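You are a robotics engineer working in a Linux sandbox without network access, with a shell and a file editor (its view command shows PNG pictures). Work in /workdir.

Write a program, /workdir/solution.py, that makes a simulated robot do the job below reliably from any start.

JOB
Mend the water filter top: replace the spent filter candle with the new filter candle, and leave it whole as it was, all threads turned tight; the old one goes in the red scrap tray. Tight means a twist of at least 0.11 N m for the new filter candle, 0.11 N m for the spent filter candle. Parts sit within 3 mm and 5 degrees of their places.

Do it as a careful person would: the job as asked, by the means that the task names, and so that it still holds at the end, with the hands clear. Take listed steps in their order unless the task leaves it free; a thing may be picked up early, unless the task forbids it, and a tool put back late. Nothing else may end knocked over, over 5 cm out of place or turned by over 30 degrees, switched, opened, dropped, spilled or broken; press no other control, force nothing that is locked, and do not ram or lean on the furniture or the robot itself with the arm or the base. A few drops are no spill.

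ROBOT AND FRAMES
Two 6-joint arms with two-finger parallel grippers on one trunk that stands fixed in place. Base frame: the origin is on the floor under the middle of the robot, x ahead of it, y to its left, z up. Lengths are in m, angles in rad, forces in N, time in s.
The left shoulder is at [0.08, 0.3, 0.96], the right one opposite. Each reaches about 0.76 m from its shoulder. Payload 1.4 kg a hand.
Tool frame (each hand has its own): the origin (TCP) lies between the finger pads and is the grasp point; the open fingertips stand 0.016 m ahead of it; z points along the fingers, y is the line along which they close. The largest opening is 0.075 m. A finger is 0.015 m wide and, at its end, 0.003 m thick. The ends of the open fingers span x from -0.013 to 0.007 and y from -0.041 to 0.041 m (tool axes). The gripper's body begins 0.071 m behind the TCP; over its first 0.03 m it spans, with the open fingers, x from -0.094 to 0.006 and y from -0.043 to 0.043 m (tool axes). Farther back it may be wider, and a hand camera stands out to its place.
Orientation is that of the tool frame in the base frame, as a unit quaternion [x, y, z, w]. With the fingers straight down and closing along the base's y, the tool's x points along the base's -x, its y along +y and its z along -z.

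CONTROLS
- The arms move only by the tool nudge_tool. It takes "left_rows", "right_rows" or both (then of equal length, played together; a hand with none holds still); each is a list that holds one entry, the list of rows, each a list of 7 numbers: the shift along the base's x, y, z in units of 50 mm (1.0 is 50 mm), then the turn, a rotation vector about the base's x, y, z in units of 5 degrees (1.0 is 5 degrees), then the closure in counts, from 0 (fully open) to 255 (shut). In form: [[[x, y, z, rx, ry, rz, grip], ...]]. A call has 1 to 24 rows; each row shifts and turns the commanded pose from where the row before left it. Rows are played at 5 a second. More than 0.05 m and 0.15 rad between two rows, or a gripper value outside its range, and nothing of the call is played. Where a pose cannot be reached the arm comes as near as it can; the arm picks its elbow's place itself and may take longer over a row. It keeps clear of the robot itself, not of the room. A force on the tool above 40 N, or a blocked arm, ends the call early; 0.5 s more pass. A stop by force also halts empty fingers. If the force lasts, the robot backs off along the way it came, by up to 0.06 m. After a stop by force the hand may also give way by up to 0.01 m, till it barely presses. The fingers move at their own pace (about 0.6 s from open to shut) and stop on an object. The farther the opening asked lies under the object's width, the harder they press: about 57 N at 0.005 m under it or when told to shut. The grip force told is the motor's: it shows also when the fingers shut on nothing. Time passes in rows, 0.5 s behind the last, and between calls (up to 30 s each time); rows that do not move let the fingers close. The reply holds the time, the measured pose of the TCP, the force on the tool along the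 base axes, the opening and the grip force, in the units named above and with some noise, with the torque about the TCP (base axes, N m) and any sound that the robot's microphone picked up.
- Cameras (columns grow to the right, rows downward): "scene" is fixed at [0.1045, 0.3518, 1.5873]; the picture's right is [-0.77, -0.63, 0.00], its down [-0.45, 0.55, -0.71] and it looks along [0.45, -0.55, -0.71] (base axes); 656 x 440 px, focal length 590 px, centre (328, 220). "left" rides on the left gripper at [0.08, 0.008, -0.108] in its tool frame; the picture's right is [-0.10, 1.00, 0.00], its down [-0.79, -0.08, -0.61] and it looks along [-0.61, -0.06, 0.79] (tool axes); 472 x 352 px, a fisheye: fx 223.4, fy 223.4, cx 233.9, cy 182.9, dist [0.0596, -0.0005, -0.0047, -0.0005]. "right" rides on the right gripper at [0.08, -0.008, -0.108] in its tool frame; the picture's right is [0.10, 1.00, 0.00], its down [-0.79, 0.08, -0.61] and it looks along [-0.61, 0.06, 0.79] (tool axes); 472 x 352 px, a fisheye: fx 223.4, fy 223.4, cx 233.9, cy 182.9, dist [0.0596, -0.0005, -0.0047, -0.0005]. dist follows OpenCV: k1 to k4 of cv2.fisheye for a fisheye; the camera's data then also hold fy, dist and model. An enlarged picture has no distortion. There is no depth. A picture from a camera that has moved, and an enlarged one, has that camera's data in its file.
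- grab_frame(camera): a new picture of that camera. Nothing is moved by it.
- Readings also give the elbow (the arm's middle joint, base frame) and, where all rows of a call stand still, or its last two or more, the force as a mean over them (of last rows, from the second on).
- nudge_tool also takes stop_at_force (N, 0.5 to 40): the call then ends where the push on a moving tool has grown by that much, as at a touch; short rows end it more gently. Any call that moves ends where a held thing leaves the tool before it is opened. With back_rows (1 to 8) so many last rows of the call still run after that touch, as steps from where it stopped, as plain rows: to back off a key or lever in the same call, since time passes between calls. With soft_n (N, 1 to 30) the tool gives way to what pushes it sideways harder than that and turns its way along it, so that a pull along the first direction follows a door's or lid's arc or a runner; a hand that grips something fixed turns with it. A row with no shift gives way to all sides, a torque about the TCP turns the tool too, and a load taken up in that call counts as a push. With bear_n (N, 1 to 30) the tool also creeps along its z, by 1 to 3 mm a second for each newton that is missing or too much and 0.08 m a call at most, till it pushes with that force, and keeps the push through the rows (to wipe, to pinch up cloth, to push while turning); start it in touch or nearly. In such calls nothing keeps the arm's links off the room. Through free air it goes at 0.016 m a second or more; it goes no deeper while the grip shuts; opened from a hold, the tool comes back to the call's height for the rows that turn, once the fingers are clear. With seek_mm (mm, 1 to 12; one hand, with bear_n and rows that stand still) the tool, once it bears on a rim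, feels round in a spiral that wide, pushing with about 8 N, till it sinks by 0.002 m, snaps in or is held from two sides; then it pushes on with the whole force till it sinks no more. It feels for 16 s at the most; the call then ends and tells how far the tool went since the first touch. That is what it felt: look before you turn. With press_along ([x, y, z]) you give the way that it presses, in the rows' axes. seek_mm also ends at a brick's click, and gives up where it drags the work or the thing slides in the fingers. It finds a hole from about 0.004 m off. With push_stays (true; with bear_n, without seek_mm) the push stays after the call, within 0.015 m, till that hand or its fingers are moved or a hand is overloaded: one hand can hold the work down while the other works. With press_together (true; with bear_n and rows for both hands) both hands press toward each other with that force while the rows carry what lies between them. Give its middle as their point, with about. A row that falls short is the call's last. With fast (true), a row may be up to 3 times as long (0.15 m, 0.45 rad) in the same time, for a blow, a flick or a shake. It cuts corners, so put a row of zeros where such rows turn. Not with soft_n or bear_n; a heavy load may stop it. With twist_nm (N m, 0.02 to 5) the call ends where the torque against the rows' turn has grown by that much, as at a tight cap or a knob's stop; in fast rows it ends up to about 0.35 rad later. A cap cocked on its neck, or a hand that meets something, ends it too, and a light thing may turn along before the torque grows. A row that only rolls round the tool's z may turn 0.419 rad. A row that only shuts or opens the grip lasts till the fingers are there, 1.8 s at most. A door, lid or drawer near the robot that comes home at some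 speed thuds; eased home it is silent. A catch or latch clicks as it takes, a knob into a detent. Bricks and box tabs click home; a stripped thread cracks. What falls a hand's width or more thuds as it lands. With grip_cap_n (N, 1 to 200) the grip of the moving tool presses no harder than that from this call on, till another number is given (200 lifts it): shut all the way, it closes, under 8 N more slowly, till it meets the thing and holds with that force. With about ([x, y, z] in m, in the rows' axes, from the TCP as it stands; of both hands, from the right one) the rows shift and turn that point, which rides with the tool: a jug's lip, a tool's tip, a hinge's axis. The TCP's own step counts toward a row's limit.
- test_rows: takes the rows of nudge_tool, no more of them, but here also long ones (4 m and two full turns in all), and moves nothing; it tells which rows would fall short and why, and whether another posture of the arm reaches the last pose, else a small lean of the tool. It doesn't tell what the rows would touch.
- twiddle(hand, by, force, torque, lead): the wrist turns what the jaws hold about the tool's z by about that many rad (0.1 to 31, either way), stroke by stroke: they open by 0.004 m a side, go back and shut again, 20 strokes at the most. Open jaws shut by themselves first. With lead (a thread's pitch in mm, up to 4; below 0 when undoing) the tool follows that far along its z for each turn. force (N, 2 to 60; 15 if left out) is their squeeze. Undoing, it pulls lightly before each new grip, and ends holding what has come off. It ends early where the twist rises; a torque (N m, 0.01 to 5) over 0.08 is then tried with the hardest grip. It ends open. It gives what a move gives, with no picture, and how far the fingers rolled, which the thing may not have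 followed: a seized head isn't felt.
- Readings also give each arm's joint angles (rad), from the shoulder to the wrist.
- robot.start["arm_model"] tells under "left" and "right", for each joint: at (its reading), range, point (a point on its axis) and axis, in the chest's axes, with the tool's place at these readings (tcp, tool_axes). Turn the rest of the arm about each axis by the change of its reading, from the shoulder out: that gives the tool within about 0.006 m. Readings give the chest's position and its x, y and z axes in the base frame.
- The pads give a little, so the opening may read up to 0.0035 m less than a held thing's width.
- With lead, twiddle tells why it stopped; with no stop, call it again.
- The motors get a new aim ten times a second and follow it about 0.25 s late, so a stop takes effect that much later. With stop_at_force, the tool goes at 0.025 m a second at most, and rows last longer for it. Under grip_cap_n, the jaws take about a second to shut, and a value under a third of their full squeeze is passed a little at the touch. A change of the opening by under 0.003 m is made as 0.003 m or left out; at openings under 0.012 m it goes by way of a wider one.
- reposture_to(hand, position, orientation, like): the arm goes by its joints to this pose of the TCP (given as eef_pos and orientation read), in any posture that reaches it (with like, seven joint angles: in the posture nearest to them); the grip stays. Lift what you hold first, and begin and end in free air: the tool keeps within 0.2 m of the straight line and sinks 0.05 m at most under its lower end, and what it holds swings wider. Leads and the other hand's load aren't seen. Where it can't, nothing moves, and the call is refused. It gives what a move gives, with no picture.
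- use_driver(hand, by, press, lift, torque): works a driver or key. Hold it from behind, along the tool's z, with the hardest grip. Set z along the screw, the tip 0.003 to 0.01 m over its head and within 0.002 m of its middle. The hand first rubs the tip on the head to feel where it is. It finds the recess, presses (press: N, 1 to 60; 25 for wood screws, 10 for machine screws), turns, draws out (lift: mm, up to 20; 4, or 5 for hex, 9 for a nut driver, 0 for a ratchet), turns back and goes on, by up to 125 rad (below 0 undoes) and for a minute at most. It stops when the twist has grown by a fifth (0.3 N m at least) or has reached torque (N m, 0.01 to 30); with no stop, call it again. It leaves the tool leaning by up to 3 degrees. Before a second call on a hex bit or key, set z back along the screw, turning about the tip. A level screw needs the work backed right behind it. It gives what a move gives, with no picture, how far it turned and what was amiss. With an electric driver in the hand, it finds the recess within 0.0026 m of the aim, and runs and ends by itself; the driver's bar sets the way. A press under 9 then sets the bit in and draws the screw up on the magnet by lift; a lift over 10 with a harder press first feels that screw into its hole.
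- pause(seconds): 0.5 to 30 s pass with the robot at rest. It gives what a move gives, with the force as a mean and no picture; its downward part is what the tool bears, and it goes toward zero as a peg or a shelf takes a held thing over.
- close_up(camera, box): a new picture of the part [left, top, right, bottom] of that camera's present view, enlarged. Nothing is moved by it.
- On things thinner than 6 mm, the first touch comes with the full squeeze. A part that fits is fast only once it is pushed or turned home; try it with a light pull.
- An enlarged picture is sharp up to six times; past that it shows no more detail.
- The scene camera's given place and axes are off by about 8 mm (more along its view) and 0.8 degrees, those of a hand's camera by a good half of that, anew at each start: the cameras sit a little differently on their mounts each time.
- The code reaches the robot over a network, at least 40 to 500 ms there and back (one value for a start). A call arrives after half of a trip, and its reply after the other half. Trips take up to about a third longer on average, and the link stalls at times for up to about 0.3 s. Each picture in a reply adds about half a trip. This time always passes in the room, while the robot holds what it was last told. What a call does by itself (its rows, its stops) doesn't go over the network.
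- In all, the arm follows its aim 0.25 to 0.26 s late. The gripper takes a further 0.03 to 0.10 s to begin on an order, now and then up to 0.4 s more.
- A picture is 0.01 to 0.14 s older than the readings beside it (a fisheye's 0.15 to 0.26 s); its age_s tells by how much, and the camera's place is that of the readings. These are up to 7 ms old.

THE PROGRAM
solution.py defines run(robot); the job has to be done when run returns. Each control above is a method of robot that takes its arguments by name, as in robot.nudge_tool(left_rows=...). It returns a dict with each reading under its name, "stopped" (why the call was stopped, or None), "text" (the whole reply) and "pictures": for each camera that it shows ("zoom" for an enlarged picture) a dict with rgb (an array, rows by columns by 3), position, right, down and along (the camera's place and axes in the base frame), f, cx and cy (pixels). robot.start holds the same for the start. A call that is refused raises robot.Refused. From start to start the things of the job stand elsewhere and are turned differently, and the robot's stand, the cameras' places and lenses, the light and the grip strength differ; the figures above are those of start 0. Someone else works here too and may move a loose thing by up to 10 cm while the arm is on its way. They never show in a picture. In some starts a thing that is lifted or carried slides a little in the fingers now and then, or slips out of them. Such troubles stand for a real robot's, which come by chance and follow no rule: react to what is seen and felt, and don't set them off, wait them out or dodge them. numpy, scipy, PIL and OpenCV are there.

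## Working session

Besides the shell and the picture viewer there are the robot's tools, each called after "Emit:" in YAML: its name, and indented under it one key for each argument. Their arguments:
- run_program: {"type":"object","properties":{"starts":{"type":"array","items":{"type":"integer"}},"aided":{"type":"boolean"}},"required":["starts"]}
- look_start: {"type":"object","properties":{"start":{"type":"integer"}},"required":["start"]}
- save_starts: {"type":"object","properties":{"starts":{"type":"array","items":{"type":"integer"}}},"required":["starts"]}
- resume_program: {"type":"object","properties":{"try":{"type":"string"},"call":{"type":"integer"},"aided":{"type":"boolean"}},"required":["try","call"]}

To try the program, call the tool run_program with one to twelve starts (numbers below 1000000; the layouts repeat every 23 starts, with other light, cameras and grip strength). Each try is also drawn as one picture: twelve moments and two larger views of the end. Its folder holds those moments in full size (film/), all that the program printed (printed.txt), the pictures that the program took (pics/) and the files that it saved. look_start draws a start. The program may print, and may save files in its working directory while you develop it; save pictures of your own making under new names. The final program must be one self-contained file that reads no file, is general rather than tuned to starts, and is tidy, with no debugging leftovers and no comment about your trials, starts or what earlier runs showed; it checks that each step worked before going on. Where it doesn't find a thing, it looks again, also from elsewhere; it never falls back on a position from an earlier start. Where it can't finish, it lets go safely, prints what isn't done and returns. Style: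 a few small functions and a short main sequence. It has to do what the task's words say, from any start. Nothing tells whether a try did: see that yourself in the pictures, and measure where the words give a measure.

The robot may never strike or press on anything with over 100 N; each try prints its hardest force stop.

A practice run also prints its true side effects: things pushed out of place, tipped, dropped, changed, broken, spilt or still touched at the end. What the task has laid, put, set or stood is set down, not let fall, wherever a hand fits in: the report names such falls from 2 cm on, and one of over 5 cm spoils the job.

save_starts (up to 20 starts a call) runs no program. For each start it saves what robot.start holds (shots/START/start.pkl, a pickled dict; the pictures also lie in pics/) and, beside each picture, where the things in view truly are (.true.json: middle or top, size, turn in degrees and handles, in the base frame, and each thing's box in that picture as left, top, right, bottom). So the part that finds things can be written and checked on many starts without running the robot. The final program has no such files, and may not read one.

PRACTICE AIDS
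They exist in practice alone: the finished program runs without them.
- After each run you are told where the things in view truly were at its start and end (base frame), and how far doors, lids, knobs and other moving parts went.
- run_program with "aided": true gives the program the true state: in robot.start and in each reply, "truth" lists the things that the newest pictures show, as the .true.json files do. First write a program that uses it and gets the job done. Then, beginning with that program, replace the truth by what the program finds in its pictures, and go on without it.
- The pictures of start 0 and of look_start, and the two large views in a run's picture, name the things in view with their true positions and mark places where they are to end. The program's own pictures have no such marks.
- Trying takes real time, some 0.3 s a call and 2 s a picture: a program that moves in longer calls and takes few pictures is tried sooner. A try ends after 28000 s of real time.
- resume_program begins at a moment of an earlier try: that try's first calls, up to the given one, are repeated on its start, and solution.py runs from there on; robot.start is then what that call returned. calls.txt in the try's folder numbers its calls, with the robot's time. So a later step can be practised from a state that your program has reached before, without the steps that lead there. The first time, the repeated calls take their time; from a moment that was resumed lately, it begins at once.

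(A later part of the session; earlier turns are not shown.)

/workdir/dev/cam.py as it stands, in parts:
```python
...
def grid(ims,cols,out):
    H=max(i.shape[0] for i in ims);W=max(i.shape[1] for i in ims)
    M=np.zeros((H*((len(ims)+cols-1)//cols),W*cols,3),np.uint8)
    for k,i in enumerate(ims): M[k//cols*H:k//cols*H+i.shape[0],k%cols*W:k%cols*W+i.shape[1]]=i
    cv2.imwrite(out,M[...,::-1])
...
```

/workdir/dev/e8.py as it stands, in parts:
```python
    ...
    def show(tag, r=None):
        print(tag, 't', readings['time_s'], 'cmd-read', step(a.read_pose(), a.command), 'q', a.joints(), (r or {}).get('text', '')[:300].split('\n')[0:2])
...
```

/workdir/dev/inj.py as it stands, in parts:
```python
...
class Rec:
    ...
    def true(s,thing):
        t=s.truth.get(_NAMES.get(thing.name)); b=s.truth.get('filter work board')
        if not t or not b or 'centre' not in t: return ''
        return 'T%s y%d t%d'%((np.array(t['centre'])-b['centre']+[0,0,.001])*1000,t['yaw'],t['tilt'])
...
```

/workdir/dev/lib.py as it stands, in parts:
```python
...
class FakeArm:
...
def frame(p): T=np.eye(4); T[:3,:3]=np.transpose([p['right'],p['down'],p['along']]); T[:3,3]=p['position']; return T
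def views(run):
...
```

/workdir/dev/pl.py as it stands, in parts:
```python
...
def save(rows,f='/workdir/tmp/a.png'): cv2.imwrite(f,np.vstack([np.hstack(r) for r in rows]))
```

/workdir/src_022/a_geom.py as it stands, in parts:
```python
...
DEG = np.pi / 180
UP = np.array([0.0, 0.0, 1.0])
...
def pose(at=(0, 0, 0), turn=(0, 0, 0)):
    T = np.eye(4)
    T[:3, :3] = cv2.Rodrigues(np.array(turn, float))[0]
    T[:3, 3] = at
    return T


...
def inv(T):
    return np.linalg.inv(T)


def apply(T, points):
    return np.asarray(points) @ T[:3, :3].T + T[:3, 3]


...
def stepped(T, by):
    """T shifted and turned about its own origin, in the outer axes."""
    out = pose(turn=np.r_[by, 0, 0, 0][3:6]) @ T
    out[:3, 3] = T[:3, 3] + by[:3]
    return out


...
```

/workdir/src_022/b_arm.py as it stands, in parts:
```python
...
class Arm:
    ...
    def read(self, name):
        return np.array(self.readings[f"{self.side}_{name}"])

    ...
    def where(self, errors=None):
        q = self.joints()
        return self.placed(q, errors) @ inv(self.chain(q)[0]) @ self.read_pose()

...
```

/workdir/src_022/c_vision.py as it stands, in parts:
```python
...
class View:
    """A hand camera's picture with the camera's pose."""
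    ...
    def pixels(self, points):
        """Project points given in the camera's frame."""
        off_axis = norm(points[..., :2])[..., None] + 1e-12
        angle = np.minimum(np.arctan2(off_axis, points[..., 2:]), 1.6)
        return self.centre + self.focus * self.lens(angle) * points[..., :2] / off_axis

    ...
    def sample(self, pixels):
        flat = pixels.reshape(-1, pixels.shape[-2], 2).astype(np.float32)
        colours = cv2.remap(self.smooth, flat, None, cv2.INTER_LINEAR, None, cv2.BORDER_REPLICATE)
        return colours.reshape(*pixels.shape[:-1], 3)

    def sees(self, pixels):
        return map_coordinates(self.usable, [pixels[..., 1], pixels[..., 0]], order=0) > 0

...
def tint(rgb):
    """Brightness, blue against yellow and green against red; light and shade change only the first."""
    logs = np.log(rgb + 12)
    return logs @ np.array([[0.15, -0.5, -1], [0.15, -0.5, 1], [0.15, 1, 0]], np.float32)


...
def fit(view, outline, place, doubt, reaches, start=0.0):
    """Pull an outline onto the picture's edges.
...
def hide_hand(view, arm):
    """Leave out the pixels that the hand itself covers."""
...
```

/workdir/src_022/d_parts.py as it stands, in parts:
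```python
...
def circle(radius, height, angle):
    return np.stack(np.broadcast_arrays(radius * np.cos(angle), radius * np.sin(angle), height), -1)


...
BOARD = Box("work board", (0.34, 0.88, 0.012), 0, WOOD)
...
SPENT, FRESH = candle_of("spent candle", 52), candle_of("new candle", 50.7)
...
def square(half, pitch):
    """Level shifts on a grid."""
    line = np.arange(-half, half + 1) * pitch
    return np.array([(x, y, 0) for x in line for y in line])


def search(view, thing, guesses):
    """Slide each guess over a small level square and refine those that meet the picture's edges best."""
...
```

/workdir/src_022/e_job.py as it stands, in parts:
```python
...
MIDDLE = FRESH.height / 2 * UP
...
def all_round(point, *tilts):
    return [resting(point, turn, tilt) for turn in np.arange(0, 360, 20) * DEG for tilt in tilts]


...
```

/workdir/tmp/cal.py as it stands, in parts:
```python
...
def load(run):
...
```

```bash
cd /workdir && cat shots/14/pics/000_scene.true.json | head -60; python3 - <<'E'
import json,glob,numpy as np
from PIL import Image, ImageDraw
for i in range(23):
    T={}
    for f in glob.glob(f'shots/{i}/pics/*.true.json'):
        d=json.load(open(f)); d=d if isinstance(d,list) else d.get('things',d)
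        for t in d: T[t['name']]=t
    c=T.get('filter chamber') or T.get('chamber lid'); B=np.array(c['centre'][:2])+[0,.2]
    def rel(n):
        t=T.get(n)
        return None if not t else (np.round(np.array(t.get('centre') or t.get('top'))-np.r_[B,0],3).tolist(),t.get('yaw'),t.get('tilt'))
    print(i,np.round(B,3),'new',rel('new filter candle'),'tray',rel('red scrap tray'),'basket',rel('washing basket'),[n for n in T if n not in('new filter candle','red scrap tray','scrap tray','washing basket','filter chamber','chamber lid','filter work board','green school t-shirt')])
ims=[]
for i in range(12,23):
    im=Image.open(f'shots/{i}/pics/000_scene.png').convert('RGB').resize((492,330)); ImageDraw.Draw(im).text((5,5),str(i),fill='yellow'); ims.append(im)
W=Image.new('RGB',(492*3,330*4))
for k,im in enumerate(ims): W.paste(im,(k%3*492,k//3*330))
W.save('tmp/a.png')
E
```

```text
{"time_s": 0.0, "things": [{"name": "chamber lid", "centre": [0.447, -0.26, 0.889], "size": [0.186, 0.186, 0.05], "yaw": -90.0, "tilt": 0, "foot_top_z": [0.864, 0.914], "box": [387, 240, 493, 285]}, {"name": "new filter candle", "centre": [0.43, 0.395, 0.769], "size": [0.057, 0.057, 0.069], "yaw": -84.0, "tilt": 72, "foot_top_z": [0.727, 0.811], "box": [184, 246, 215, 272]}, {"name": "red scrap tray", "top": [0.398, 0.102, 0.751], "size": [0.09, 0.14], "yaw": -61.0}, {"name": "filter chamber", "centre": [0.447, -0.26, 0.808], "size": [0.17, 0.17, 0.122], "yaw": -90.0, "tilt": 0, "foot_top_z": [0.747, 0.869], "box": [390, 273, 488, 348]}, {"name": "scrap tray", "centre": [0.398, 0.102, 0.762], "size": [0.15, 0.1, 0.03], "yaw": -151.0, "tilt": 0, "foot_top_z": [0.747, 0.777], "box": [246, 271, 289, 301]}, {"name": "filter work board", "centre": [0.447, -0.06, 0.748], "size": [0.88, 0.34, 0.026],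 "yaw": -90.0, "tilt": 0, "foot_top_z": [0.735, 0.761], "box": [193, 254, 603, 419]}, {"name": "washing basket", "centre": [0.52, 0.557, 0.78], "size": [0.32, 0.25, 0.09], "yaw": 0.0, "tilt": 0, "foot_top_z": [0.735, 0.825], "box": [119, 209, 258, 270]}, {"name": "green school t-shirt", "centre": [0.523, 0.563, 0.769], "corners": [[0.474, 0.655, 0.74], [0.423, 0.506, 0.745], [0.55, 0.481, 0.75], [0.627, 0.633, 0.741]], "top_z": 0.84, "own_corners": [[0.536, 0.529, 0.745], [0.54, 0.556, 0.74], [0.609, 0.62, 0.74], [0.421, 0.536, 0.74]], "lies_open": 0.22, "neck": [0.505, 0.606, 0.741], "box": [161, 218, 214, 238]}]}0 [ 0.547 -0.11 ] new ([-0.042, 0.255, 0.774], 13.0, 95) tray ([-0.015, -0.013, 0.751], 66.0, None) basket None []
1 [ 0.497 -0.01 ] new ([-0.019, 0.27, 0.774], 141.0, 95) tray ([0.019, 0.076, 0.751], 14.0, None) basket None []
2 [ 0.497 -0.01 ] new ([-0.037, 0.309, 0.774], 96.0, 95) tray ([-0.071, 0.124, 0.751], 137.0, None) basket None []
3 [ 0.547 -0.16 ] new ([-0.04, 0.215, 0.774], -102.0, 95) tray ([-0.045, 0.076, 0.751], -89.0, None) basket ([0.073, 0.615, 0.78], 0.0, 0) []
4 [ 0.547 -0.16 ] new ([-0.022, 0.328, 0.774], -118.0, 95) tray ([0.0, 0.052, 0.751], 97.0, None) basket ([0.073, 0.615, 0.78], 0.0, 0) []
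5 [ 0.497 -0.11 ] new ([-0.013, 0.308, 0.774], -46.0, 95) tray ([-0.087, 0.128, 0.751], 10.0, None) basket ([0.073, 0.615, 0.78], 0.0, 0) []
6 [ 0.547 -0.16 ] new ([-0.049, 0.277, 0.774], -151.0, 93) tray ([0.049, 0.012, 0.751], -74.0, None) basket ([0.073, 0.615, 0.78], 0.0, 0) []
7 [ 0.397 -0.06 ] new ([0.011, 0.326, 0.774], -18.0, 95) tray ([0.034, 0.049, 0.751], -139.0, None) basket ([0.073, 0.615, 0.78], 0.0, 0) []
8 [ 0.497 -0.16 ] new ([0.005, 0.224, 0.774], 17.0, 95) tray ([-0.004, -0.012, 0.751], -68.0, None) basket ([0.073, 0.615, 0.78], 0.0, 0) []
9 [ 0.547 -0.11 ] new ([-0.002, 0.27, 0.774], 94.0, 95) tray ([-0.07, 0.114, 0.751], -131.0, None) basket None []
10 [ 0.497 -0.06 ] new ([0.0, 0.243, 0.774], 13.0, 95) tray ([-0.076, 0.089, 0.751], 159.0, None) basket None []
11 [ 0.447 -0.11 ] new ([-0.018, 0.343, 0.774], 8.0, 95) tray ([-0.03, 0.112, 0.751], -36.0, None) basket ([0.073, 0.615, 0.78], 0.0, 0) []
12 [ 0.547 -0.16 ] new ([-0.042, 0.203, 0.774], -77.0, 95) tray ([-0.001, 0.082, 0.751], 120.0, None) basket ([0.073, 0.615, 0.78], 0.0, 0) []
13 [ 0.447 -0.06 ] new ([0.042, 0.064, 0.774], 130.0, 95) tray ([-0.131, 0.037, 0.751], 47.0, None) basket ([0.073, 0.615, 0.78], 0.0, 0) []
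14 [ 0.447 -0.06 ] new ([-0.017, 0.455, 0.769], -84.0, 72) tray ([-0.049, 0.162, 0.751], -61.0, None) basket ([0.073, 0.617, 0.78], 0.0, 0) []
15 [ 0.497 -0.01 ] new ([-0.033, 0.268, 0.774], -17.0, 95) tray ([-0.097, 0.032, 0.751], 27.0, None) basket None []
16 [ 0.497 -0.11 ] new ([0.003, 0.226, 0.774], -66.0, 95) tray ([-0.023, 0.022, 0.751], 4.0, None) basket ([0.073, 0.615, 0.78], 0.0, 0) []
17 [ 0.497 -0.01 ] new ([-0.108, 0.423, 0.774], 103.0, 95) tray ([0.026, 0.057, 0.751], 71.0, None) basket None []
18 [ 0.497 -0.06 ] new ([0.012, 0.267, 0.774], 22.0, 95) tray ([-0.058, 0.086, 0.751], 156.0, None) basket None []
19 [ 0.497 -0.06 ] new ([0.022, 0.361, 0.774], 35.0, 95) tray ([-0.129, 0.052, 0.751], -62.0, None) basket None []
20 [ 0.547 -0.06 ] new ([-0.075, 0.159, 0.774], 168.0, 95) tray ([-0.136, -0.011, 0.751], 47.0, None) basket None []
21 [ 0.397 -0.01 ] new ([0.026, 0.317, 0.774], 0.0, 93) tray ([-0.048, 0.144, 0.751], -167.0, None) basket ([0.073, 0.615, 0.78], 0.0, 0) []
22 [ 0.497 -0.01 ] new ([-0.036, 0.25, 0.774], -37.0, 95) tray ([0.006, 0.019, 0.751], 99.0, None) basket None []
```

View /workdir/tmp/a.png

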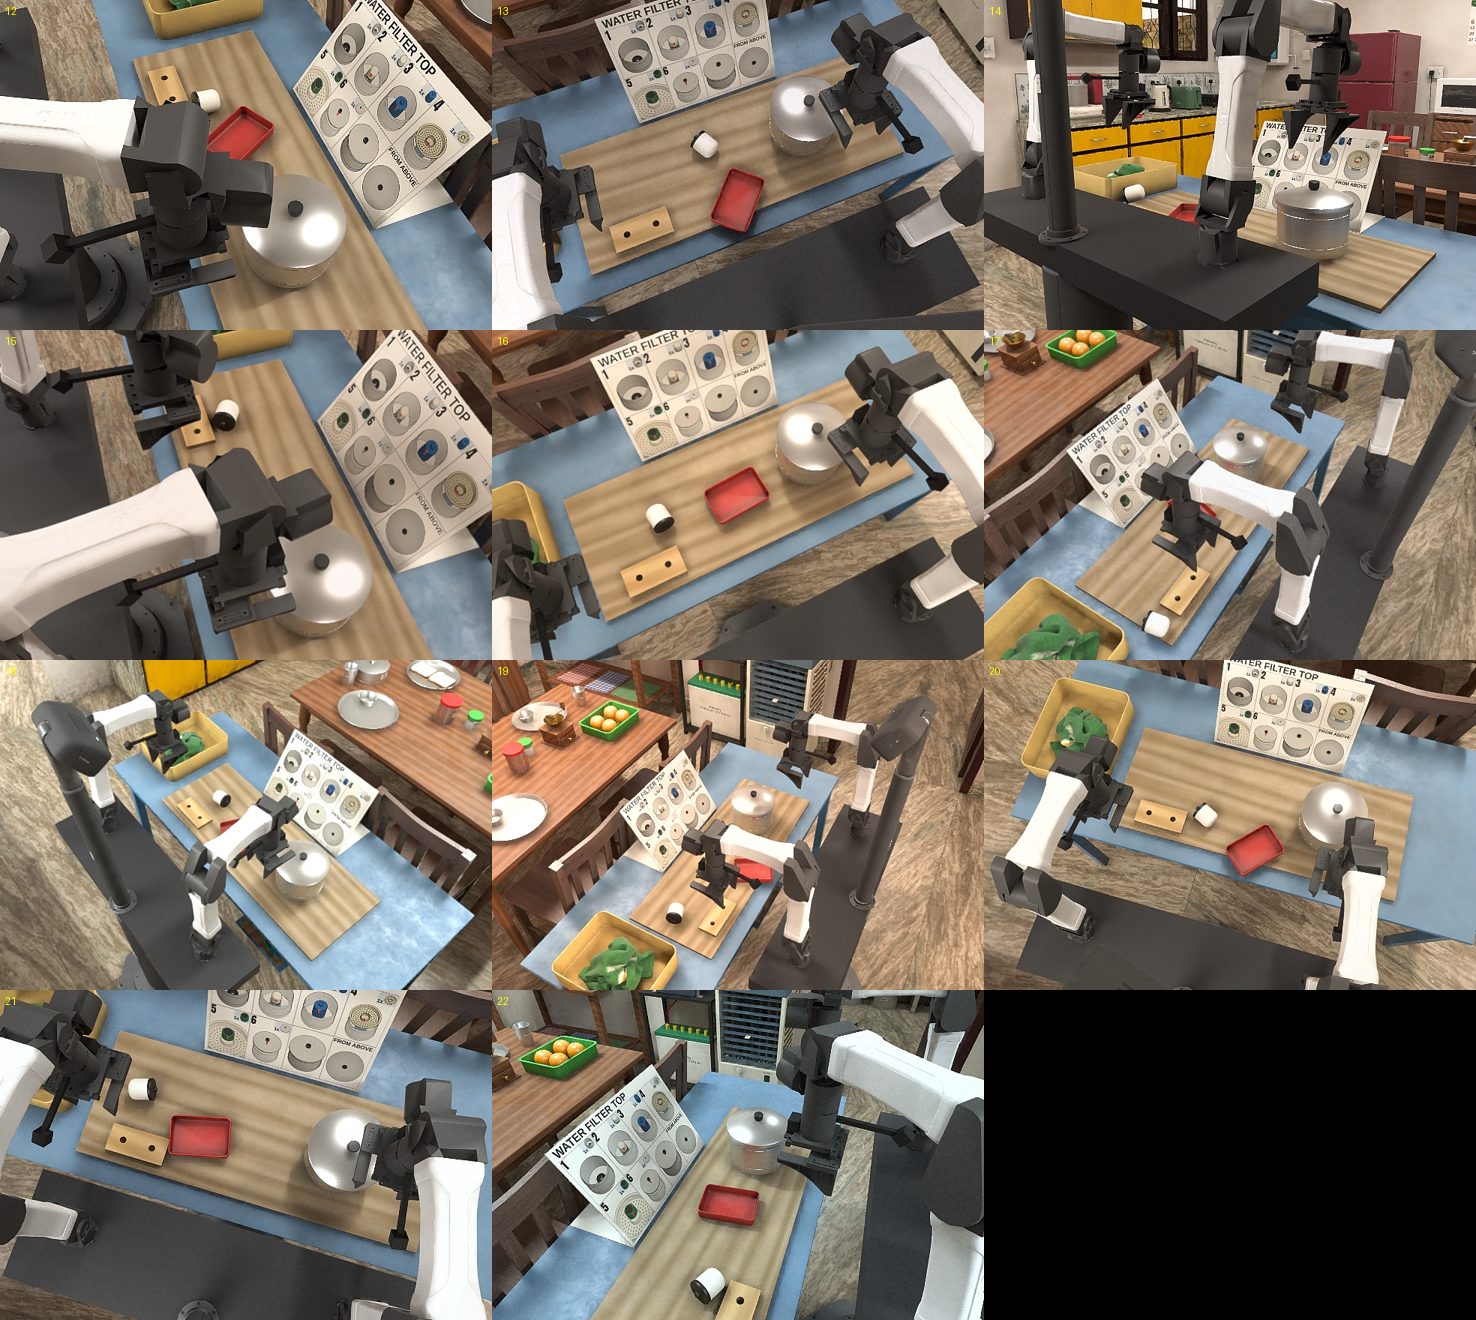

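```bash
cd /workdir && python3 - <<'E'
import glob,os
from PIL import Image, ImageDraw
fs=sorted(glob.glob('runs/022_start14/pics/*_left.png'))[-9:]+sorted(glob.glob('runs/022_start13/pics/*_left.png'))[6:9]
W=Image.new('RGB',(472*3,352*4))
for k,f in enumerate(fs):
    im=Image.open(f).convert('RGB'); ImageDraw.Draw(im).text((60,5),f[9:16]+os.path.basename(f),fill='yellow'); W.paste(im,(k%3*472,k//3*352))
W.save('tmp/a.png')
E
sed -n 185,228p runs/022_start14/calls.txt | tr '\n' ';'; cat dev/lib.py
```

```text
185 355.4 s nudge_tool;186 357.1 s nudge_tool;187 358.5 s nudge_tool;188 359.8 s nudge_tool;189 361.5 s nudge_tool;190 362.8 s pause;191 363.2 s grab_frame;192 367.1 s nudge_tool;193 368.6 s nudge_tool;194 370.0 s pause;195 370.4 s grab_frame;196 375.1 s nudge_tool;197 377.0 s nudge_tool;198 378.5 s pause;199 378.8 s grab_frame;200 380.5 s pause;201 380.9 s grab_frame;202 384.1 s nudge_tool;203 385.5 s nudge_tool;204 386.9 s pause;205 387.3 s grab_frame;206 392.2 s nudge_tool;207 393.8 s nudge_tool;208 395.1 s pause;209 395.5 s grab_frame;210 400.8 s nudge_tool;211 402.3 s nudge_tool;212 403.7 s pause;213 404.0 s grab_frame;214 407.5 s nudge_tool;215 409.0 s nudge_tool;216 410.4 s pause;217 410.8 s grab_frame;218 418.1 s nudge_tool;219 419.6 s nudge_tool;220 421.0 s pause;221 421.4 s grab_frame;222 429.4 s nudge_tool;223 430.9 s nudge_tool;224 432.2 s pause;225 432.6 s grab_frame;226 440.0 s nudge_tool;227 441.4 s nudge_tool;228 442.9 s pause;import sys,pickle,glob,json,time
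for f in sorted(glob.glob('/workdir/src/[a-d]_*.py')): exec(compile(open(f).read(),f,'exec'))
sys.path.insert(0,'/workdir/dev'); from cam import grid
np.set_printoptions(precision=4,suppress=True,linewidth=200)
class Pin(View):
    def __init__(s,p,camera):
        View.__init__(s,dict(p,dist=[0,0,0,0]),camera); s.lens=np.tan; s.usable[2:-2,2:-2]=1
class FakeArm:
    def __init__(s,m,g): s.mount=m; s.gap=lambda:g
def frame(p): T=np.eye(4); T[:3,:3]=np.transpose([p['right'],p['down'],p['along']]); T[:3,3]=p['position']; return T
def views(run):
    log=pickle.load(open(run+'/log.pkl','rb')); ex=pickle.load(open(run+'/extra.pkl','rb')); out={}; last={}
    for i,tag,side,C,m,g in ex['views']:
        p=list(log[i][2]['pictures'].values())[0]
        if side.startswith('zoom'):
            s=side[4:]; st=log[0][2] if 'left' in log[0][2]['pictures'] else pickle.load(open('/workdir/shots/'+run.split('start')[1]+'/start.pkl','rb')); full=st['pictures'][s]
            rd={}
            for e in log[:i]: rd.update(e[2])
            def rp(r): return pose(r[s+'_eef_pos'],Rotation.from_quat(r[s+'_orientation']).as_rotvec())
            told=rp(rd)@inv(rp(st))@frame(full)
            v=Pin(p,C@inv(told)@frame(p) if told is not None else C)
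        else: v=hide_hand(View(p,C),FakeArm(m,g))
        v.tag=f'{i} {tag} {side}'; v.mount=m; out[i]=v
    return out
def show(v,items,scale=2,crop=True,size=472):
    im=cv2.resize(v.rgb,None,fx=scale,fy=scale,interpolation=cv2.INTER_CUBIC); P=[]
    for part,T in items:
        S=inv(v.camera)@T; s=part.outline(inv(S)[:3,3]); px,ac=v.across(apply(S,s[:,:3]),s[:,3:6]@S[:3,:3].T); f,g=v.edges(px,ac,s[:,6:],2)
        ok=g&(norm(f-px)<1); se=v.sees(px)
        for p,o,e in zip(px,ok,se):
            if e: cv2.circle(im,tuple(((p+.5)*scale*16-8).astype(int)),12,(0,255,0) if o else (255,0,255),-1,cv2.LINE_AA,4); P.append(p)
    if crop and P:
        P=np.array(P)*scale; c=(P.min(0)+P.max(0))/2; h=max((P.max(0)-P.min(0)).max()/2+15,40); k=size/(2*h)
        im=cv2.warpAffine(im,np.array([[k,0,size/2-k*c[0]],[0,k,size/2-k*c[1]]]),(size,size),flags=cv2.INTER_LINEAR)
    cv2.putText(im,v.tag,(3,14),0,.5,(255,255,0)); return im
```

View /workdir/tmp/a.png

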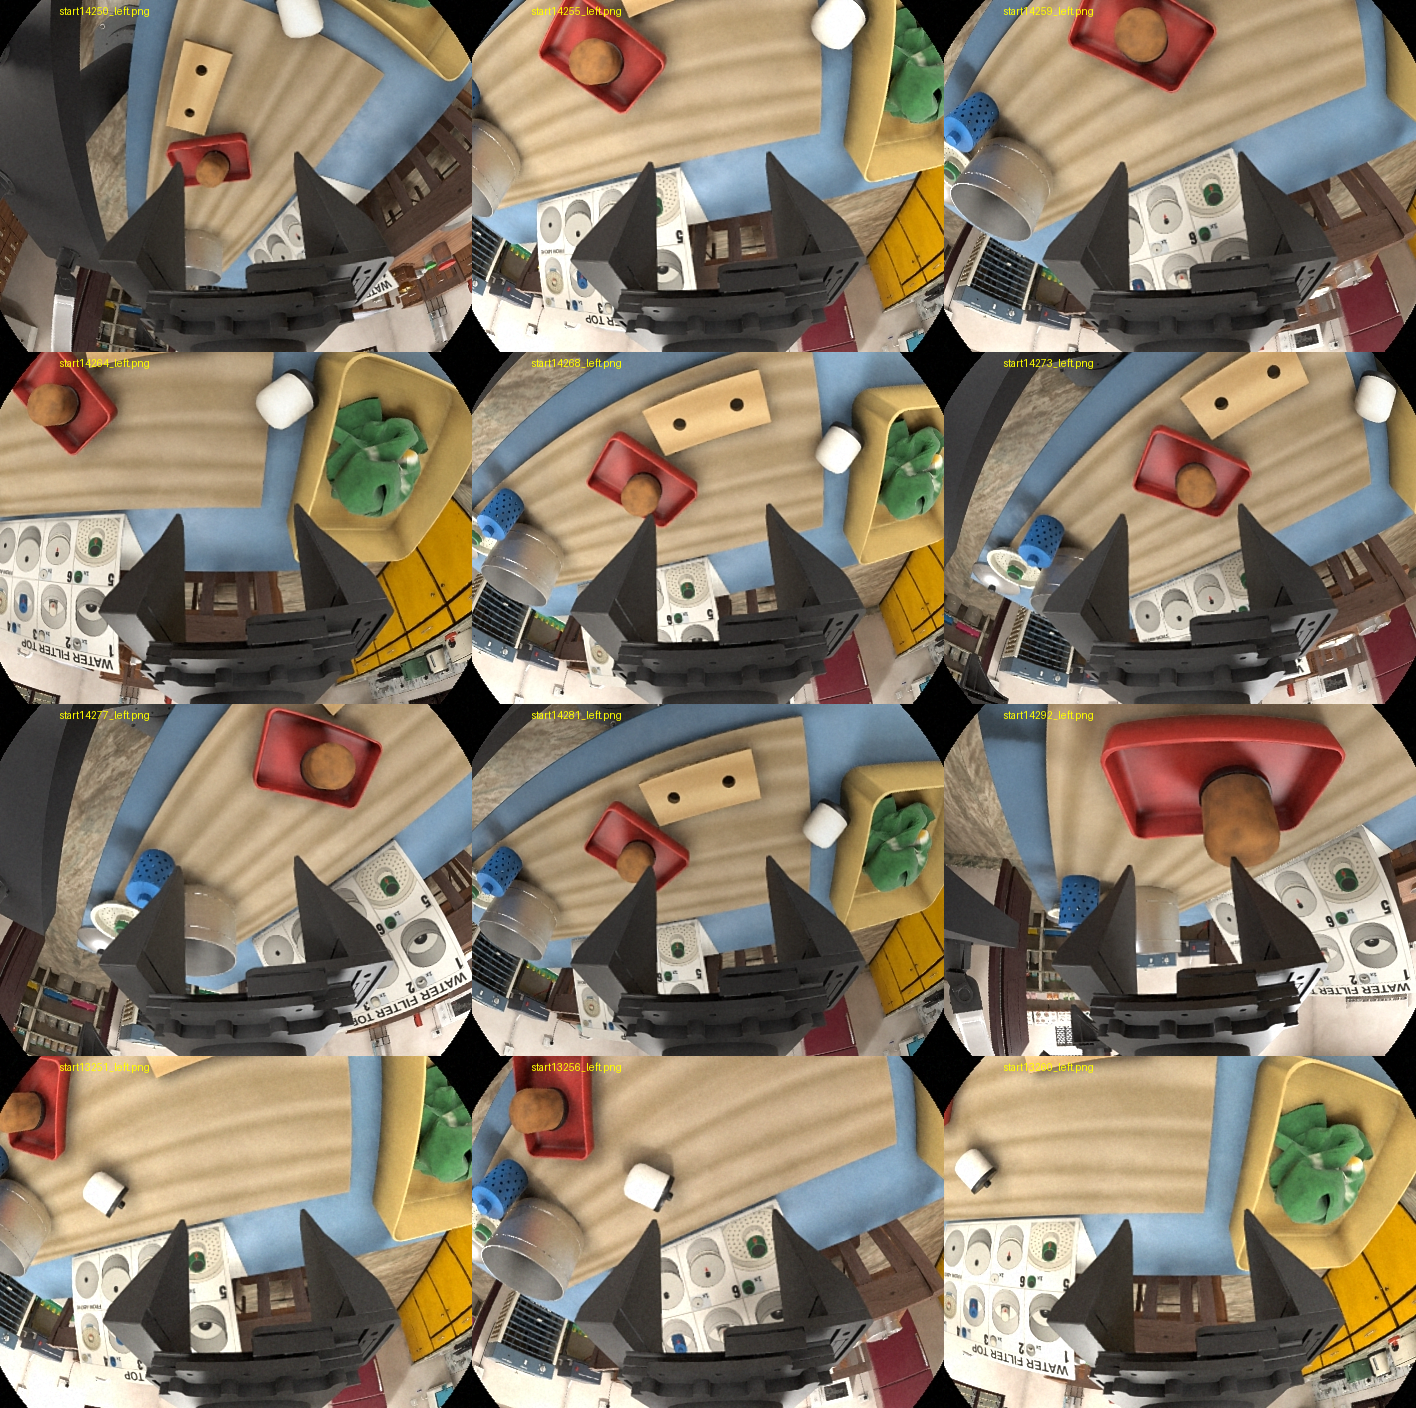

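```bash
cd /workdir && cat runs/022_start14/pics/281_left.json; echo; cat > dev/w1.py <<'E'
exec(open('/workdir/dev/lib.py').read())
exec(open('/workdir/src/e_job.py').read())
out={}
for run in sorted(glob.glob('/workdir/runs/02[01]_start*')):
    V=views(run); F=pickle.load(open(run+'/extra.pkl','rb'))['fits']
    for i,name,T,s,g,us,tr in F:
        if 'candle' in name and 'cage' not in name and s>.5:
            v=V[i]; v.usable=np.unpackbits(us)[:v.usable.size].reshape(v.usable.shape)
            px=v.pixels(apply(inv(v.camera)@T,circle(.012,.045,np.arange(12)*30*DEG)))
            c=v.sample(px)[0]; t=np.median(tint(c),0)
            out.setdefault((name,v.tag.split()[1].split('.')[0]+'.'+v.tag.split()[1].split('.')[-1],v.tag.split()[2]),[]).append(np.r_[t,np.median(c.min(1))])
for k,v in out.items():
    v=np.array(v); print(k,len(v),'min',v.min(0).round(2),'max',v.max(0).round(2))
E
python3 dev/w1.py
```

```text
{"position": [0.2283, 0.2711, 1.039], "right": [0.2844, 0.958, -0.0381], "down": [0.6435, -0.1614, 0.7483], "along": [0.7107, -0.2373, -0.6623], "f": 223.4, "cx": 233.9, "cy": 182.9, "fy": 223.4, "dist": [0.0596, -0.0005, -0.0047, -0.0005], "model": "fisheye", "age_s": 0.179}Traceback (most recent call last):
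  File "/workdir/dev/w1.py", line 11, in <module>
    out.setdefault((name,v.tag.split()[1].split('.')[0]+'.'+v.tag.split()[1].split('.')[-1],v.tag.split()[2]),[]).append(np.r_[t,np.median(c.min(1))])
                                                                                                                                           ~~~~~^^^
    return umr_minimum(a, axis, None, out, keepdims, initial, where)
numpy.exceptions.AxisError: axis 1 is out of bounds for array of dimension 1
```

```bash
cd /workdir && sed -i 's/c=v.sample(px)\[0\]/c=v.sample(px)/' dev/w1.py && python3 dev/w1.py
```

```text
('spent candle', 'unscrew.find', 'right') 26 min [ 2.1  -0.71 -0.41 57.98] max [ 2.23 -0.6  -0.32 80.81]
('spent candle', 'unscrew.pick', 'right') 26 min [ 1.99 -0.72 -0.42 40.98] max [ 2.14 -0.59 -0.32 64.3 ]
('spent candle', 'scrap.check_hold', 'right') 57 min [ 1.9  -0.74 -0.44 32.93] max [ 2.11 -0.61 -0.33 55.88]
('spent candle', 'scrap.set_down', 'right') 27 min [ 2.01 -0.73 -0.43 43.14] max [ 2.16 -0.62 -0.34 66.31]
('new candle', 'start_thread.find', 'left') 50 min [  2.42  -0.1   -0.04 198.87] max [  2.51   0.02   0.04 254.75]
('new candle', 'start_thread.pick', 'left') 32 min [ 1.78 -0.25 -0.16 33.29] max [  2.49  -0.04   0.   230.71]
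('new candle', 'start_thread.pick', 'right') 49 min [  2.34  -0.16  -0.08 158.38] max [  2.5   -0.07  -0.01 232.78]
('new candle', 'start_thread.check_hold', 'right') 48 min [  2.32  -0.16  -0.1  147.71] max [  2.47  -0.06  -0.01 217.61]
('new candle', 'tighten.find', 'right') 23 min [  2.44  -0.1   -0.05 207.95] max [  2.51  -0.     0.01 254.28]
('new candle', 'tighten.pick', 'right') 23 min [  2.4   -0.14  -0.07 177.3 ] max [  2.51  -0.02   0.01 249.16]
('new candle', 'put_back.find', 'right') 23 min [  2.44  -0.1   -0.05 204.9 ] max [  2.51   0.01   0.02 254.68]
('new candle', 'start_thread.set_down', 'left') 8 min [  2.35  -0.18  -0.1  158.76] max [  2.43  -0.07  -0.02 190.71]
('new candle', 'start_thread.check_hold', 'left') 45 min [ 1.58 -0.55 -0.44 11.82] max [ 1.69 -0.14 -0.06 22.84]
('new candle', 'start_thread.find', 'right') 7 min [  2.42  -0.14  -0.05 185.13] max [  2.51  -0.     0.02 254.12]
('spent candle', 'scrap.find', 'right') 6 min [ 2.09 -0.7  -0.41 56.23] max [ 2.17 -0.62 -0.33 69.54]
('spent candle', 'scrap.pick', 'right') 3 min [ 2.03 -0.73 -0.44 46.7 ] max [ 2.09 -0.64 -0.35 52.28]
```

```bash
cd /workdir && cat > dev/w2.py <<'E'
exec(open('/workdir/dev/lib.py').read())
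exec(open('/workdir/src/e_job.py').read())
from PIL import Image
def truth(n):
    T={}
    for f in glob.glob(f'/workdir/shots/{n%23}/pics/*.true.json'):
        for t in json.load(open(f))['things']: T[t['name']]=t
    B=np.r_[np.array((T.get('filter chamber') or T['chamber lid'])['centre'][:2])+[0,.2],.747]
    return B,np.array(T['new filter candle']['centre'])-B
MOUNT=None
def load(run,n,name):
    p=json.load(open(f'/workdir/runs/{run}_start{n}/pics/{name}.json')); p['rgb']=np.array(Image.open(f'/workdir/runs/{run}_start{n}/pics/{name}.png').convert('RGB'))
    B,_=truth(n); C=pose(-B)@frame(p); C[:3,:3]=Rotation.from_matrix(C[:3,:3]).as_matrix()
    m=np.eye(4); m[:3,:3]=Rotation.from_matrix(np.transpose([[-.1,1,0],[-.79,-.08,-.61],[-.61,-.06,.79]])).as_matrix(); m[:3,3]=(.08,.008,-.108)
    v=hide_hand(View(p,C),FakeArm(m,.075)); v.tag=f'{n} {name}'
    best=None
    for st in [np.zeros(6)]+[np.r_[0,0,0,s*.06*np.eye(3)[k]] for k in range(3) for s in(1,-1)]:
        x,_,s=fit(v,BOARD.outline,lambda x:inv(stepped(C,x)),np.diag(np.r_[.012,.012,.008,.07,.07,.07]**2),(25,16,10,6,3,2),st)
        if best is None or s>best[1]: best=x,s
    v.camera=stepped(C,best[0]); v.cal=best[1]
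    return v
def whiteness(view, points):
    pixels = view.pixels(apply(inv(view.camera), points))
    colours = view.sample(pixels)
    return colours.min(-1) ** 2 / (colours.max(-1) + 1) * view.sees(pixels)
def peaks(view):
    spots = square(60, 0.005).reshape(121, 121, 3) + (0, 0.22, 0)
    white = cv2.blur(whiteness(view, spots + 0.03 * UP) * (abs(spots[..., 0] + 0.03) < 0.2), (9, 9))
    pk = np.where(white == cv2.dilate(white, np.ones((15, 15))), white, 0)
    o=np.argsort(-pk,None)[:2]
    return spots.reshape(-1,3)[o],pk.ravel()[o]
if __name__=='__main__':
  for n in range(12,23):
    fs=sorted(glob.glob(f'/workdir/runs/022_start{n}/pics/*_left.png'))
    for f in fs[3:7]+fs[9:10]*(n in(13,14)):
        v=load('022',n,f.split('/')[-1][:-4]); s,w=peaks(v)
        print(v.tag,'cal %.2f'%v.cal,'err',((s[0]-truth(n)[1])[:2]*1000).round(),w.round(),s[1][:2].round(2))
E
python3 dev/w2.py
```

```text
12 244_left cal 0.78 err [17. -3.] [187. 127.] [ 0.14 -0.08]
12 248_left cal 1.00 err [17. -3.] [196. 108.] [-0.2   0.52]
12 252_left cal 0.78 err [ 7. -3.] [213. 115.] [0.14 0.34]
12 257_left cal 0.89 err [ 22. -23.] [244. 125.] [0.14 0.01]
13 238_left cal 0.84 err [-2. -9.] [247. 184.] [ 0.14 -0.08]
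13 243_left cal 1.00 err [ 3. 16.] [146. 124.] [0.14 0.1 ]
13 247_left cal 0.80 err [-12.  -4.] [246. 146.] [ 0.14 -0.02]
13 251_left cal 0.92 err [ -7. -14.] [246. 131.] [ 0.14 -0.04]
13 265_left cal 0.74 err [-22. -19.] [161. 140.] [0.14 0.11]
14 242_left cal 0.86 err [ 162. -515.] [144. 111.] [ 0.06 -0.05]
14 246_left cal 0.91 err [2. 0.] [234. 123.] [0.14 0.04]
14 250_left cal 0.83 err [  7. -10.] [197. 109.] [ 0.14 -0.02]
14 255_left cal 0.87 err [2. 0.] [245. 122.] [0.14 0.03]
14 268_left cal 0.76 err [7. 0.] [237. 128.] [0.14 0.12]
15 238_left cal 0.78 err [ 8. 12.] [199. 144.] [ 0.14 -0.08]
15 243_left cal 1.00 err [ 8. 12.] [214. 110.] [0.14 0.1 ]
15 247_left cal 0.87 err [3. 2.] [212. 116.] [ 0.14 -0.01]
15 251_left cal 0.97 err [3. 7.] [209. 112.] [ 0.14 -0.05]
16 222_left cal 0.79 err [22. -1.] [224. 148.] [ 0.14 -0.08]
16 226_left cal 1.00 err [17. -1.] [218. 117.] [0.14 0.1 ]
16 231_left cal 0.79 err [ 7. -6.] [239. 124.] [0.14 0.33]
16 235_left cal 0.95 err [12. -6.] [239. 119.] [ 0.14 -0.02]
17 238_left cal 0.72 err [ 3. -3.] [223. 146.] [ 0.14 -0.08]
17 242_left cal 0.88 err [-7.  7.] [247. 128.] [-0.2   0.46]
17 247_left cal 0.90 err [-7. -8.] [216. 144.] [0.14 0.34]
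17 251_left cal 1.00 err [ 253. -128.] [118. 117.] [0.14 0.01]
18 233_left cal 0.81 err [3. 8.] [228. 158.] [ 0.14 -0.08]
18 237_left cal 1.00 err [ 3. 13.] [234. 124.] [0.14 0.09]
18 242_left cal 0.83 err [ 3. -7.] [227. 122.] [ 0.14 -0.01]
18 246_left cal 0.95 err [3. 3.] [230. 119.] [ 0.14 -0.08]
19 242_left cal 0.76 err [13. -1.] [227. 150.] [ 0.14 -0.08]
19 246_left cal 0.98 err [ 8. -1.] [232. 129.] [-0.2   0.51]
19 251_left cal 0.82 err [  8. -16.] [226. 130.] [0.14 0.34]
19 255_left cal 0.93 err [ 8. -6.] [223. 111.] [0.14 0.29]
20 246_left cal 0.76 err [ -5. -14.] [211. 176.] [ 0.14 -0.08]
20 250_left cal 1.00 err [220. -69.] [162. 151.] [0.08 0.1 ]
20 254_left cal 0.86 err [ 220. -209.] [139. 137.] [-0.08  0.15]
20 259_left cal 0.93 err [  0. -19.] [219. 143.] [ 0.14 -0.08]
21 238_left cal 0.84 err [ 9. 13.] [216. 137.] [ 0.14 -0.08]
21 242_left cal 1.00 err [ 4. 13.] [222. 117.] [-0.2   0.46]
21 247_left cal 0.94 err [ 4. -2.] [229. 122.] [0.14 0.33]
21 251_left cal 0.99 err [-1.  8.] [214. 109.] [0.14 0.07]
22 230_left cal 0.80 err [ 1. -5.] [235. 157.] [ 0.14 -0.08]
22 234_left cal 1.00 err [ 1. -5.] [246. 126.] [-0.2   0.46]
22 239_left cal 0.85 err [ -4. -15.] [234. 153.] [0.14 0.08]
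22 243_left cal 1.02 err [ -9. -10.] [240. 125.] [0.14 0.04]
```

```bash
cd /workdir && cat > dev/w3.py <<'E'
__name__='x'
exec(open('/workdir/dev/w2.py').read())
ims=[]
for n,names in (14,['246','250','255','264','268','281']),(17,[f.split('/')[-1][:3] for f in sorted(glob.glob('/workdir/runs/022_start17/pics/*_left.png'))[4:12]]):
  for name in names:
    v=load('022',n,name+'_left'); s,w=peaks(v); p=s[0]; res=[]
    for z,t in (0,94.5),(-.012,94.5),(-.012,72),(-.012,83),(-.012,108):
        T,sh=search(v,FRESH,all_round(p+z*UP,t*DEG)); res.append((sh,T))
        print(v.tag,'cal %.2f'%v.cal,z,t,'share %.2f'%sh,'err',((apply(T,MIDDLE)-truth(n)[1])*1000).round(),'az %.0f tilt %.0f'%(np.arctan2(T[1,2],T[0,2])/DEG,np.arccos(T[2,2])/DEG))
    ims.append(show(v,[(FRESH,max(res,key=lambda r:r[0])[1])],scale=4,size=240))
grid(ims,7,'/workdir/tmp/a.png')
E
python3 dev/w3.py
```

```text
14 246_left cal 0.91 0 94.5 share 0.53 err [-2. -5.  9.] az -44 tilt 92
14 246_left cal 0.91 -0.012 94.5 share 0.48 err [-0. -0.  2.] az -61 tilt 92
14 246_left cal 0.91 -0.012 72 share 0.82 err [1. 2. 0.] az -52 tilt 72
14 246_left cal 0.91 -0.012 83 share 0.79 err [-1. -1.  4.] az -53 tilt 79
14 246_left cal 0.91 -0.012 108 share 0.52 err [ 7.  8. -1.] az -142 tilt 109
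14 250_left cal 0.83 0 94.5 share 0.51 err [-6. -5. -1.] az 7 tilt 93
14 250_left cal 0.83 -0.012 94.5 share 0.52 err [ 7. -7. -2.] az 133 tilt 93
14 250_left cal 0.83 -0.012 72 share 0.69 err [ 3. -3.  0.] az 135 tilt 74
14 250_left cal 0.83 -0.012 83 share 0.72 err [ 5. -5. -1.] az 134 tilt 83
14 250_left cal 0.83 -0.012 108 share 0.55 err [10. -0.  2.] az -142 tilt 106
14 255_left cal 0.87 0 94.5 share 0.52 err [-0. -1.  4.] az -39 tilt 94
14 255_left cal 0.87 -0.012 94.5 share 0.48 err [ 7.  9. -1.] az -86 tilt 94
14 255_left cal 0.87 -0.012 72 share 0.86 err [-0.  2.  0.] az -54 tilt 72
14 255_left cal 0.87 -0.012 83 share 0.69 err [-0.  0.  2.] az -48 tilt 82
14 255_left cal 0.87 -0.012 108 share 0.46 err [10.  7. -9.] az -137 tilt 111
14 264_left cal 0.91 0 94.5 share 0.47 err [-2.  1.  3.] az -44 tilt 94
14 264_left cal 0.91 -0.012 94.5 share 0.52 err [ 1.  1. -3.] az -47 tilt 93
14 264_left cal 0.91 -0.012 72 share 0.85 err [ 1.  2. -3.] az -55 tilt 71
14 264_left cal 0.91 -0.012 83 share 0.66 err [ 0.  2. -1.] az -54 tilt 78
14 264_left cal 0.91 -0.012 108 share 0.55 err [ 6.  7. -2.] az -137 tilt 110
14 268_left cal 0.76 0 94.5 share 0.55 err [ 5. -5.  4.] az 144 tilt 92
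14 268_left cal 0.76 -0.012 94.5 share 0.56 err [0. 2. 0.] az -37 tilt 93
14 268_left cal 0.76 -0.012 72 share 0.85 err [-0.  2.  1.] az -56 tilt 71
14 268_left cal 0.76 -0.012 83 share 0.73 err [ 7. -2. -1.] az 148 tilt 82
14 268_left cal 0.76 -0.012 108 share 0.53 err [-11.   8.   5.] az -33 tilt 106
14 281_left cal 0.79 0 94.5 share 0.62 err [ 5. -5.  4.] az 140 tilt 92
14 281_left cal 0.79 -0.012 94.5 share 0.62 err [ 0.  3. -0.] az -34 tilt 95
14 281_left cal 0.79 -0.012 72 share 0.77 err [-1.  1.  2.] az -56 tilt 71
14 281_left cal 0.79 -0.012 83 share 0.71 err [10. -1. -4.] az 146 tilt 84
14 281_left cal 0.79 -0.012 108 share 0.49 err [ 6.  3. -2.] az -134 tilt 109
17 242_left cal 0.88 0 94.5 share 0.88 err [-1.  2. -1.] az -168 tilt 93
17 242_left cal 0.88 -0.012 94.5 share 0.89 err [-1.  3. -2.] az -168 tilt 93
17 242_left cal 0.88 -0.012 72 share 0.62 err [-1.  7. -9.] az -159 tilt 74
17 242_left cal 0.88 -0.012 83 share 0.81 err [-1.  5. -7.] az -165 tilt 87
17 242_left cal 0.88 -0.012 108 share 0.72 err [-0.  3. -2.] az -179 tilt 108
17 247_left cal 0.90 0 94.5 share 0.93 err [-1.  1.  3.] az -169 tilt 94
17 247_left cal 0.90 -0.012 94.5 share 0.95 err [-1.  1.  0.] az -169 tilt 93
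17 247_left cal 0.90 -0.012 72 share 0.52 err [ -2.  -2. -15.] az -173 tilt 74
17 247_left cal 0.90 -0.012 83 share 0.77 err [-2. -1. -8.] az -169 tilt 86
17 247_left cal 0.90 -0.012 108 share 0.59 err [-1. -0. -6.] az -166 tilt 107
17 251_left cal 1.00 0 94.5 share 0.21 err [ 250. -107.    0.] az 21 tilt 93
17 251_left cal 1.00 -0.012 94.5 share 0.23 err [ 255. -130.   -9.] az 2 tilt 93
17 251_left cal 1.00 -0.012 72 share 0.29 err [ 254. -105.   -4.] az 13 tilt 73
17 251_left cal 1.00 -0.012 83 share 0.28 err [ 258. -106.   -8.] az 22 tilt 82
17 251_left cal 1.00 -0.012 108 share 0.26 err [254. -97.  -8.] az -88 tilt 106
17 256_left cal 0.72 0 94.5 share 0.44 err [ 276. -312.    4.] az -38 tilt 94
17 256_left cal 0.72 -0.012 94.5 share 0.39 err [ 229. -339.   -8.] az 82 tilt 93
17 256_left cal 0.72 -0.012 72 share 0.39 err [ 231. -336.   -9.] az 102 tilt 73
17 256_left cal 0.72 -0.012 83 share 0.38 err [ 233. -339.  -11.] az 90 tilt 83
17 256_left cal 0.72 -0.012 108 share 0.44 err [ 283. -315.  -10.] az -32 tilt 108
17 260_left cal 0.96 0 94.5 share 0.42 err [ 259. -284.   -5.] az -81 tilt 96
17 260_left cal 0.96 -0.012 94.5 share 0.41 err [ 237. -310.  -15.] az 81 tilt 95
17 260_left cal 0.96 -0.012 72 share 0.41 err [ 231. -303.   -8.] az 104 tilt 73
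17 260_left cal 0.96 -0.012 83 share 0.39 err [ 234. -305.  -12.] az 92 tilt 83
17 260_left cal 0.96 -0.012 108 share 0.37 err [ 262. -288.   -7.] az -79 tilt 109
17 265_left cal 0.77 0 94.5 share 0.89 err [-2.  1.  1.] az -168 tilt 94
17 265_left cal 0.77 -0.012 94.5 share 0.90 err [-2.  1. -0.] az -168 tilt 93
17 265_left cal 0.77 -0.012 72 share 0.58 err [ 2. -3. -7.] az 103 tilt 71
17 265_left cal 0.77 -0.012 83 share 0.76 err [-0.  3. -5.] az -168 tilt 85
17 265_left cal 0.77 -0.012 108 share 0.69 err [-2.  0.  3.] az -170 tilt 101
17 269_left cal 0.86 0 94.5 share 0.92 err [-3.  0.  1.] az -169 tilt 94
17 269_left cal 0.86 -0.012 94.5 share 0.93 err [-3.  0. -1.] az -169 tilt 93
17 269_left cal 0.86 -0.012 72 share 0.68 err [-3.  0. -0.] az -168 tilt 73
17 269_left cal 0.86 -0.012 83 share 0.85 err [-2.  1. -2.] az -168 tilt 85
17 269_left cal 0.86 -0.012 108 share 0.74 err [-4. -0.  4.] az -169 tilt 103
17 273_left cal 0.71 0 94.5 share 0.83 err [-0.  0. -0.] az -169 tilt 93
17 273_left cal 0.71 -0.012 94.5 share 0.81 err [-0.  0. -0.] az -169 tilt 93
17 273_left cal 0.71 -0.012 72 share 0.62 err [4. 2. 4.] az -175 tilt 73
17 273_left cal 0.71 -0.012 83 share 0.76 err [-1.  0.  1.] az -170 tilt 87
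17 273_left cal 0.71 -0.012 108 share 0.66 err [ 0.  1. -2.] az -169 tilt 105
```

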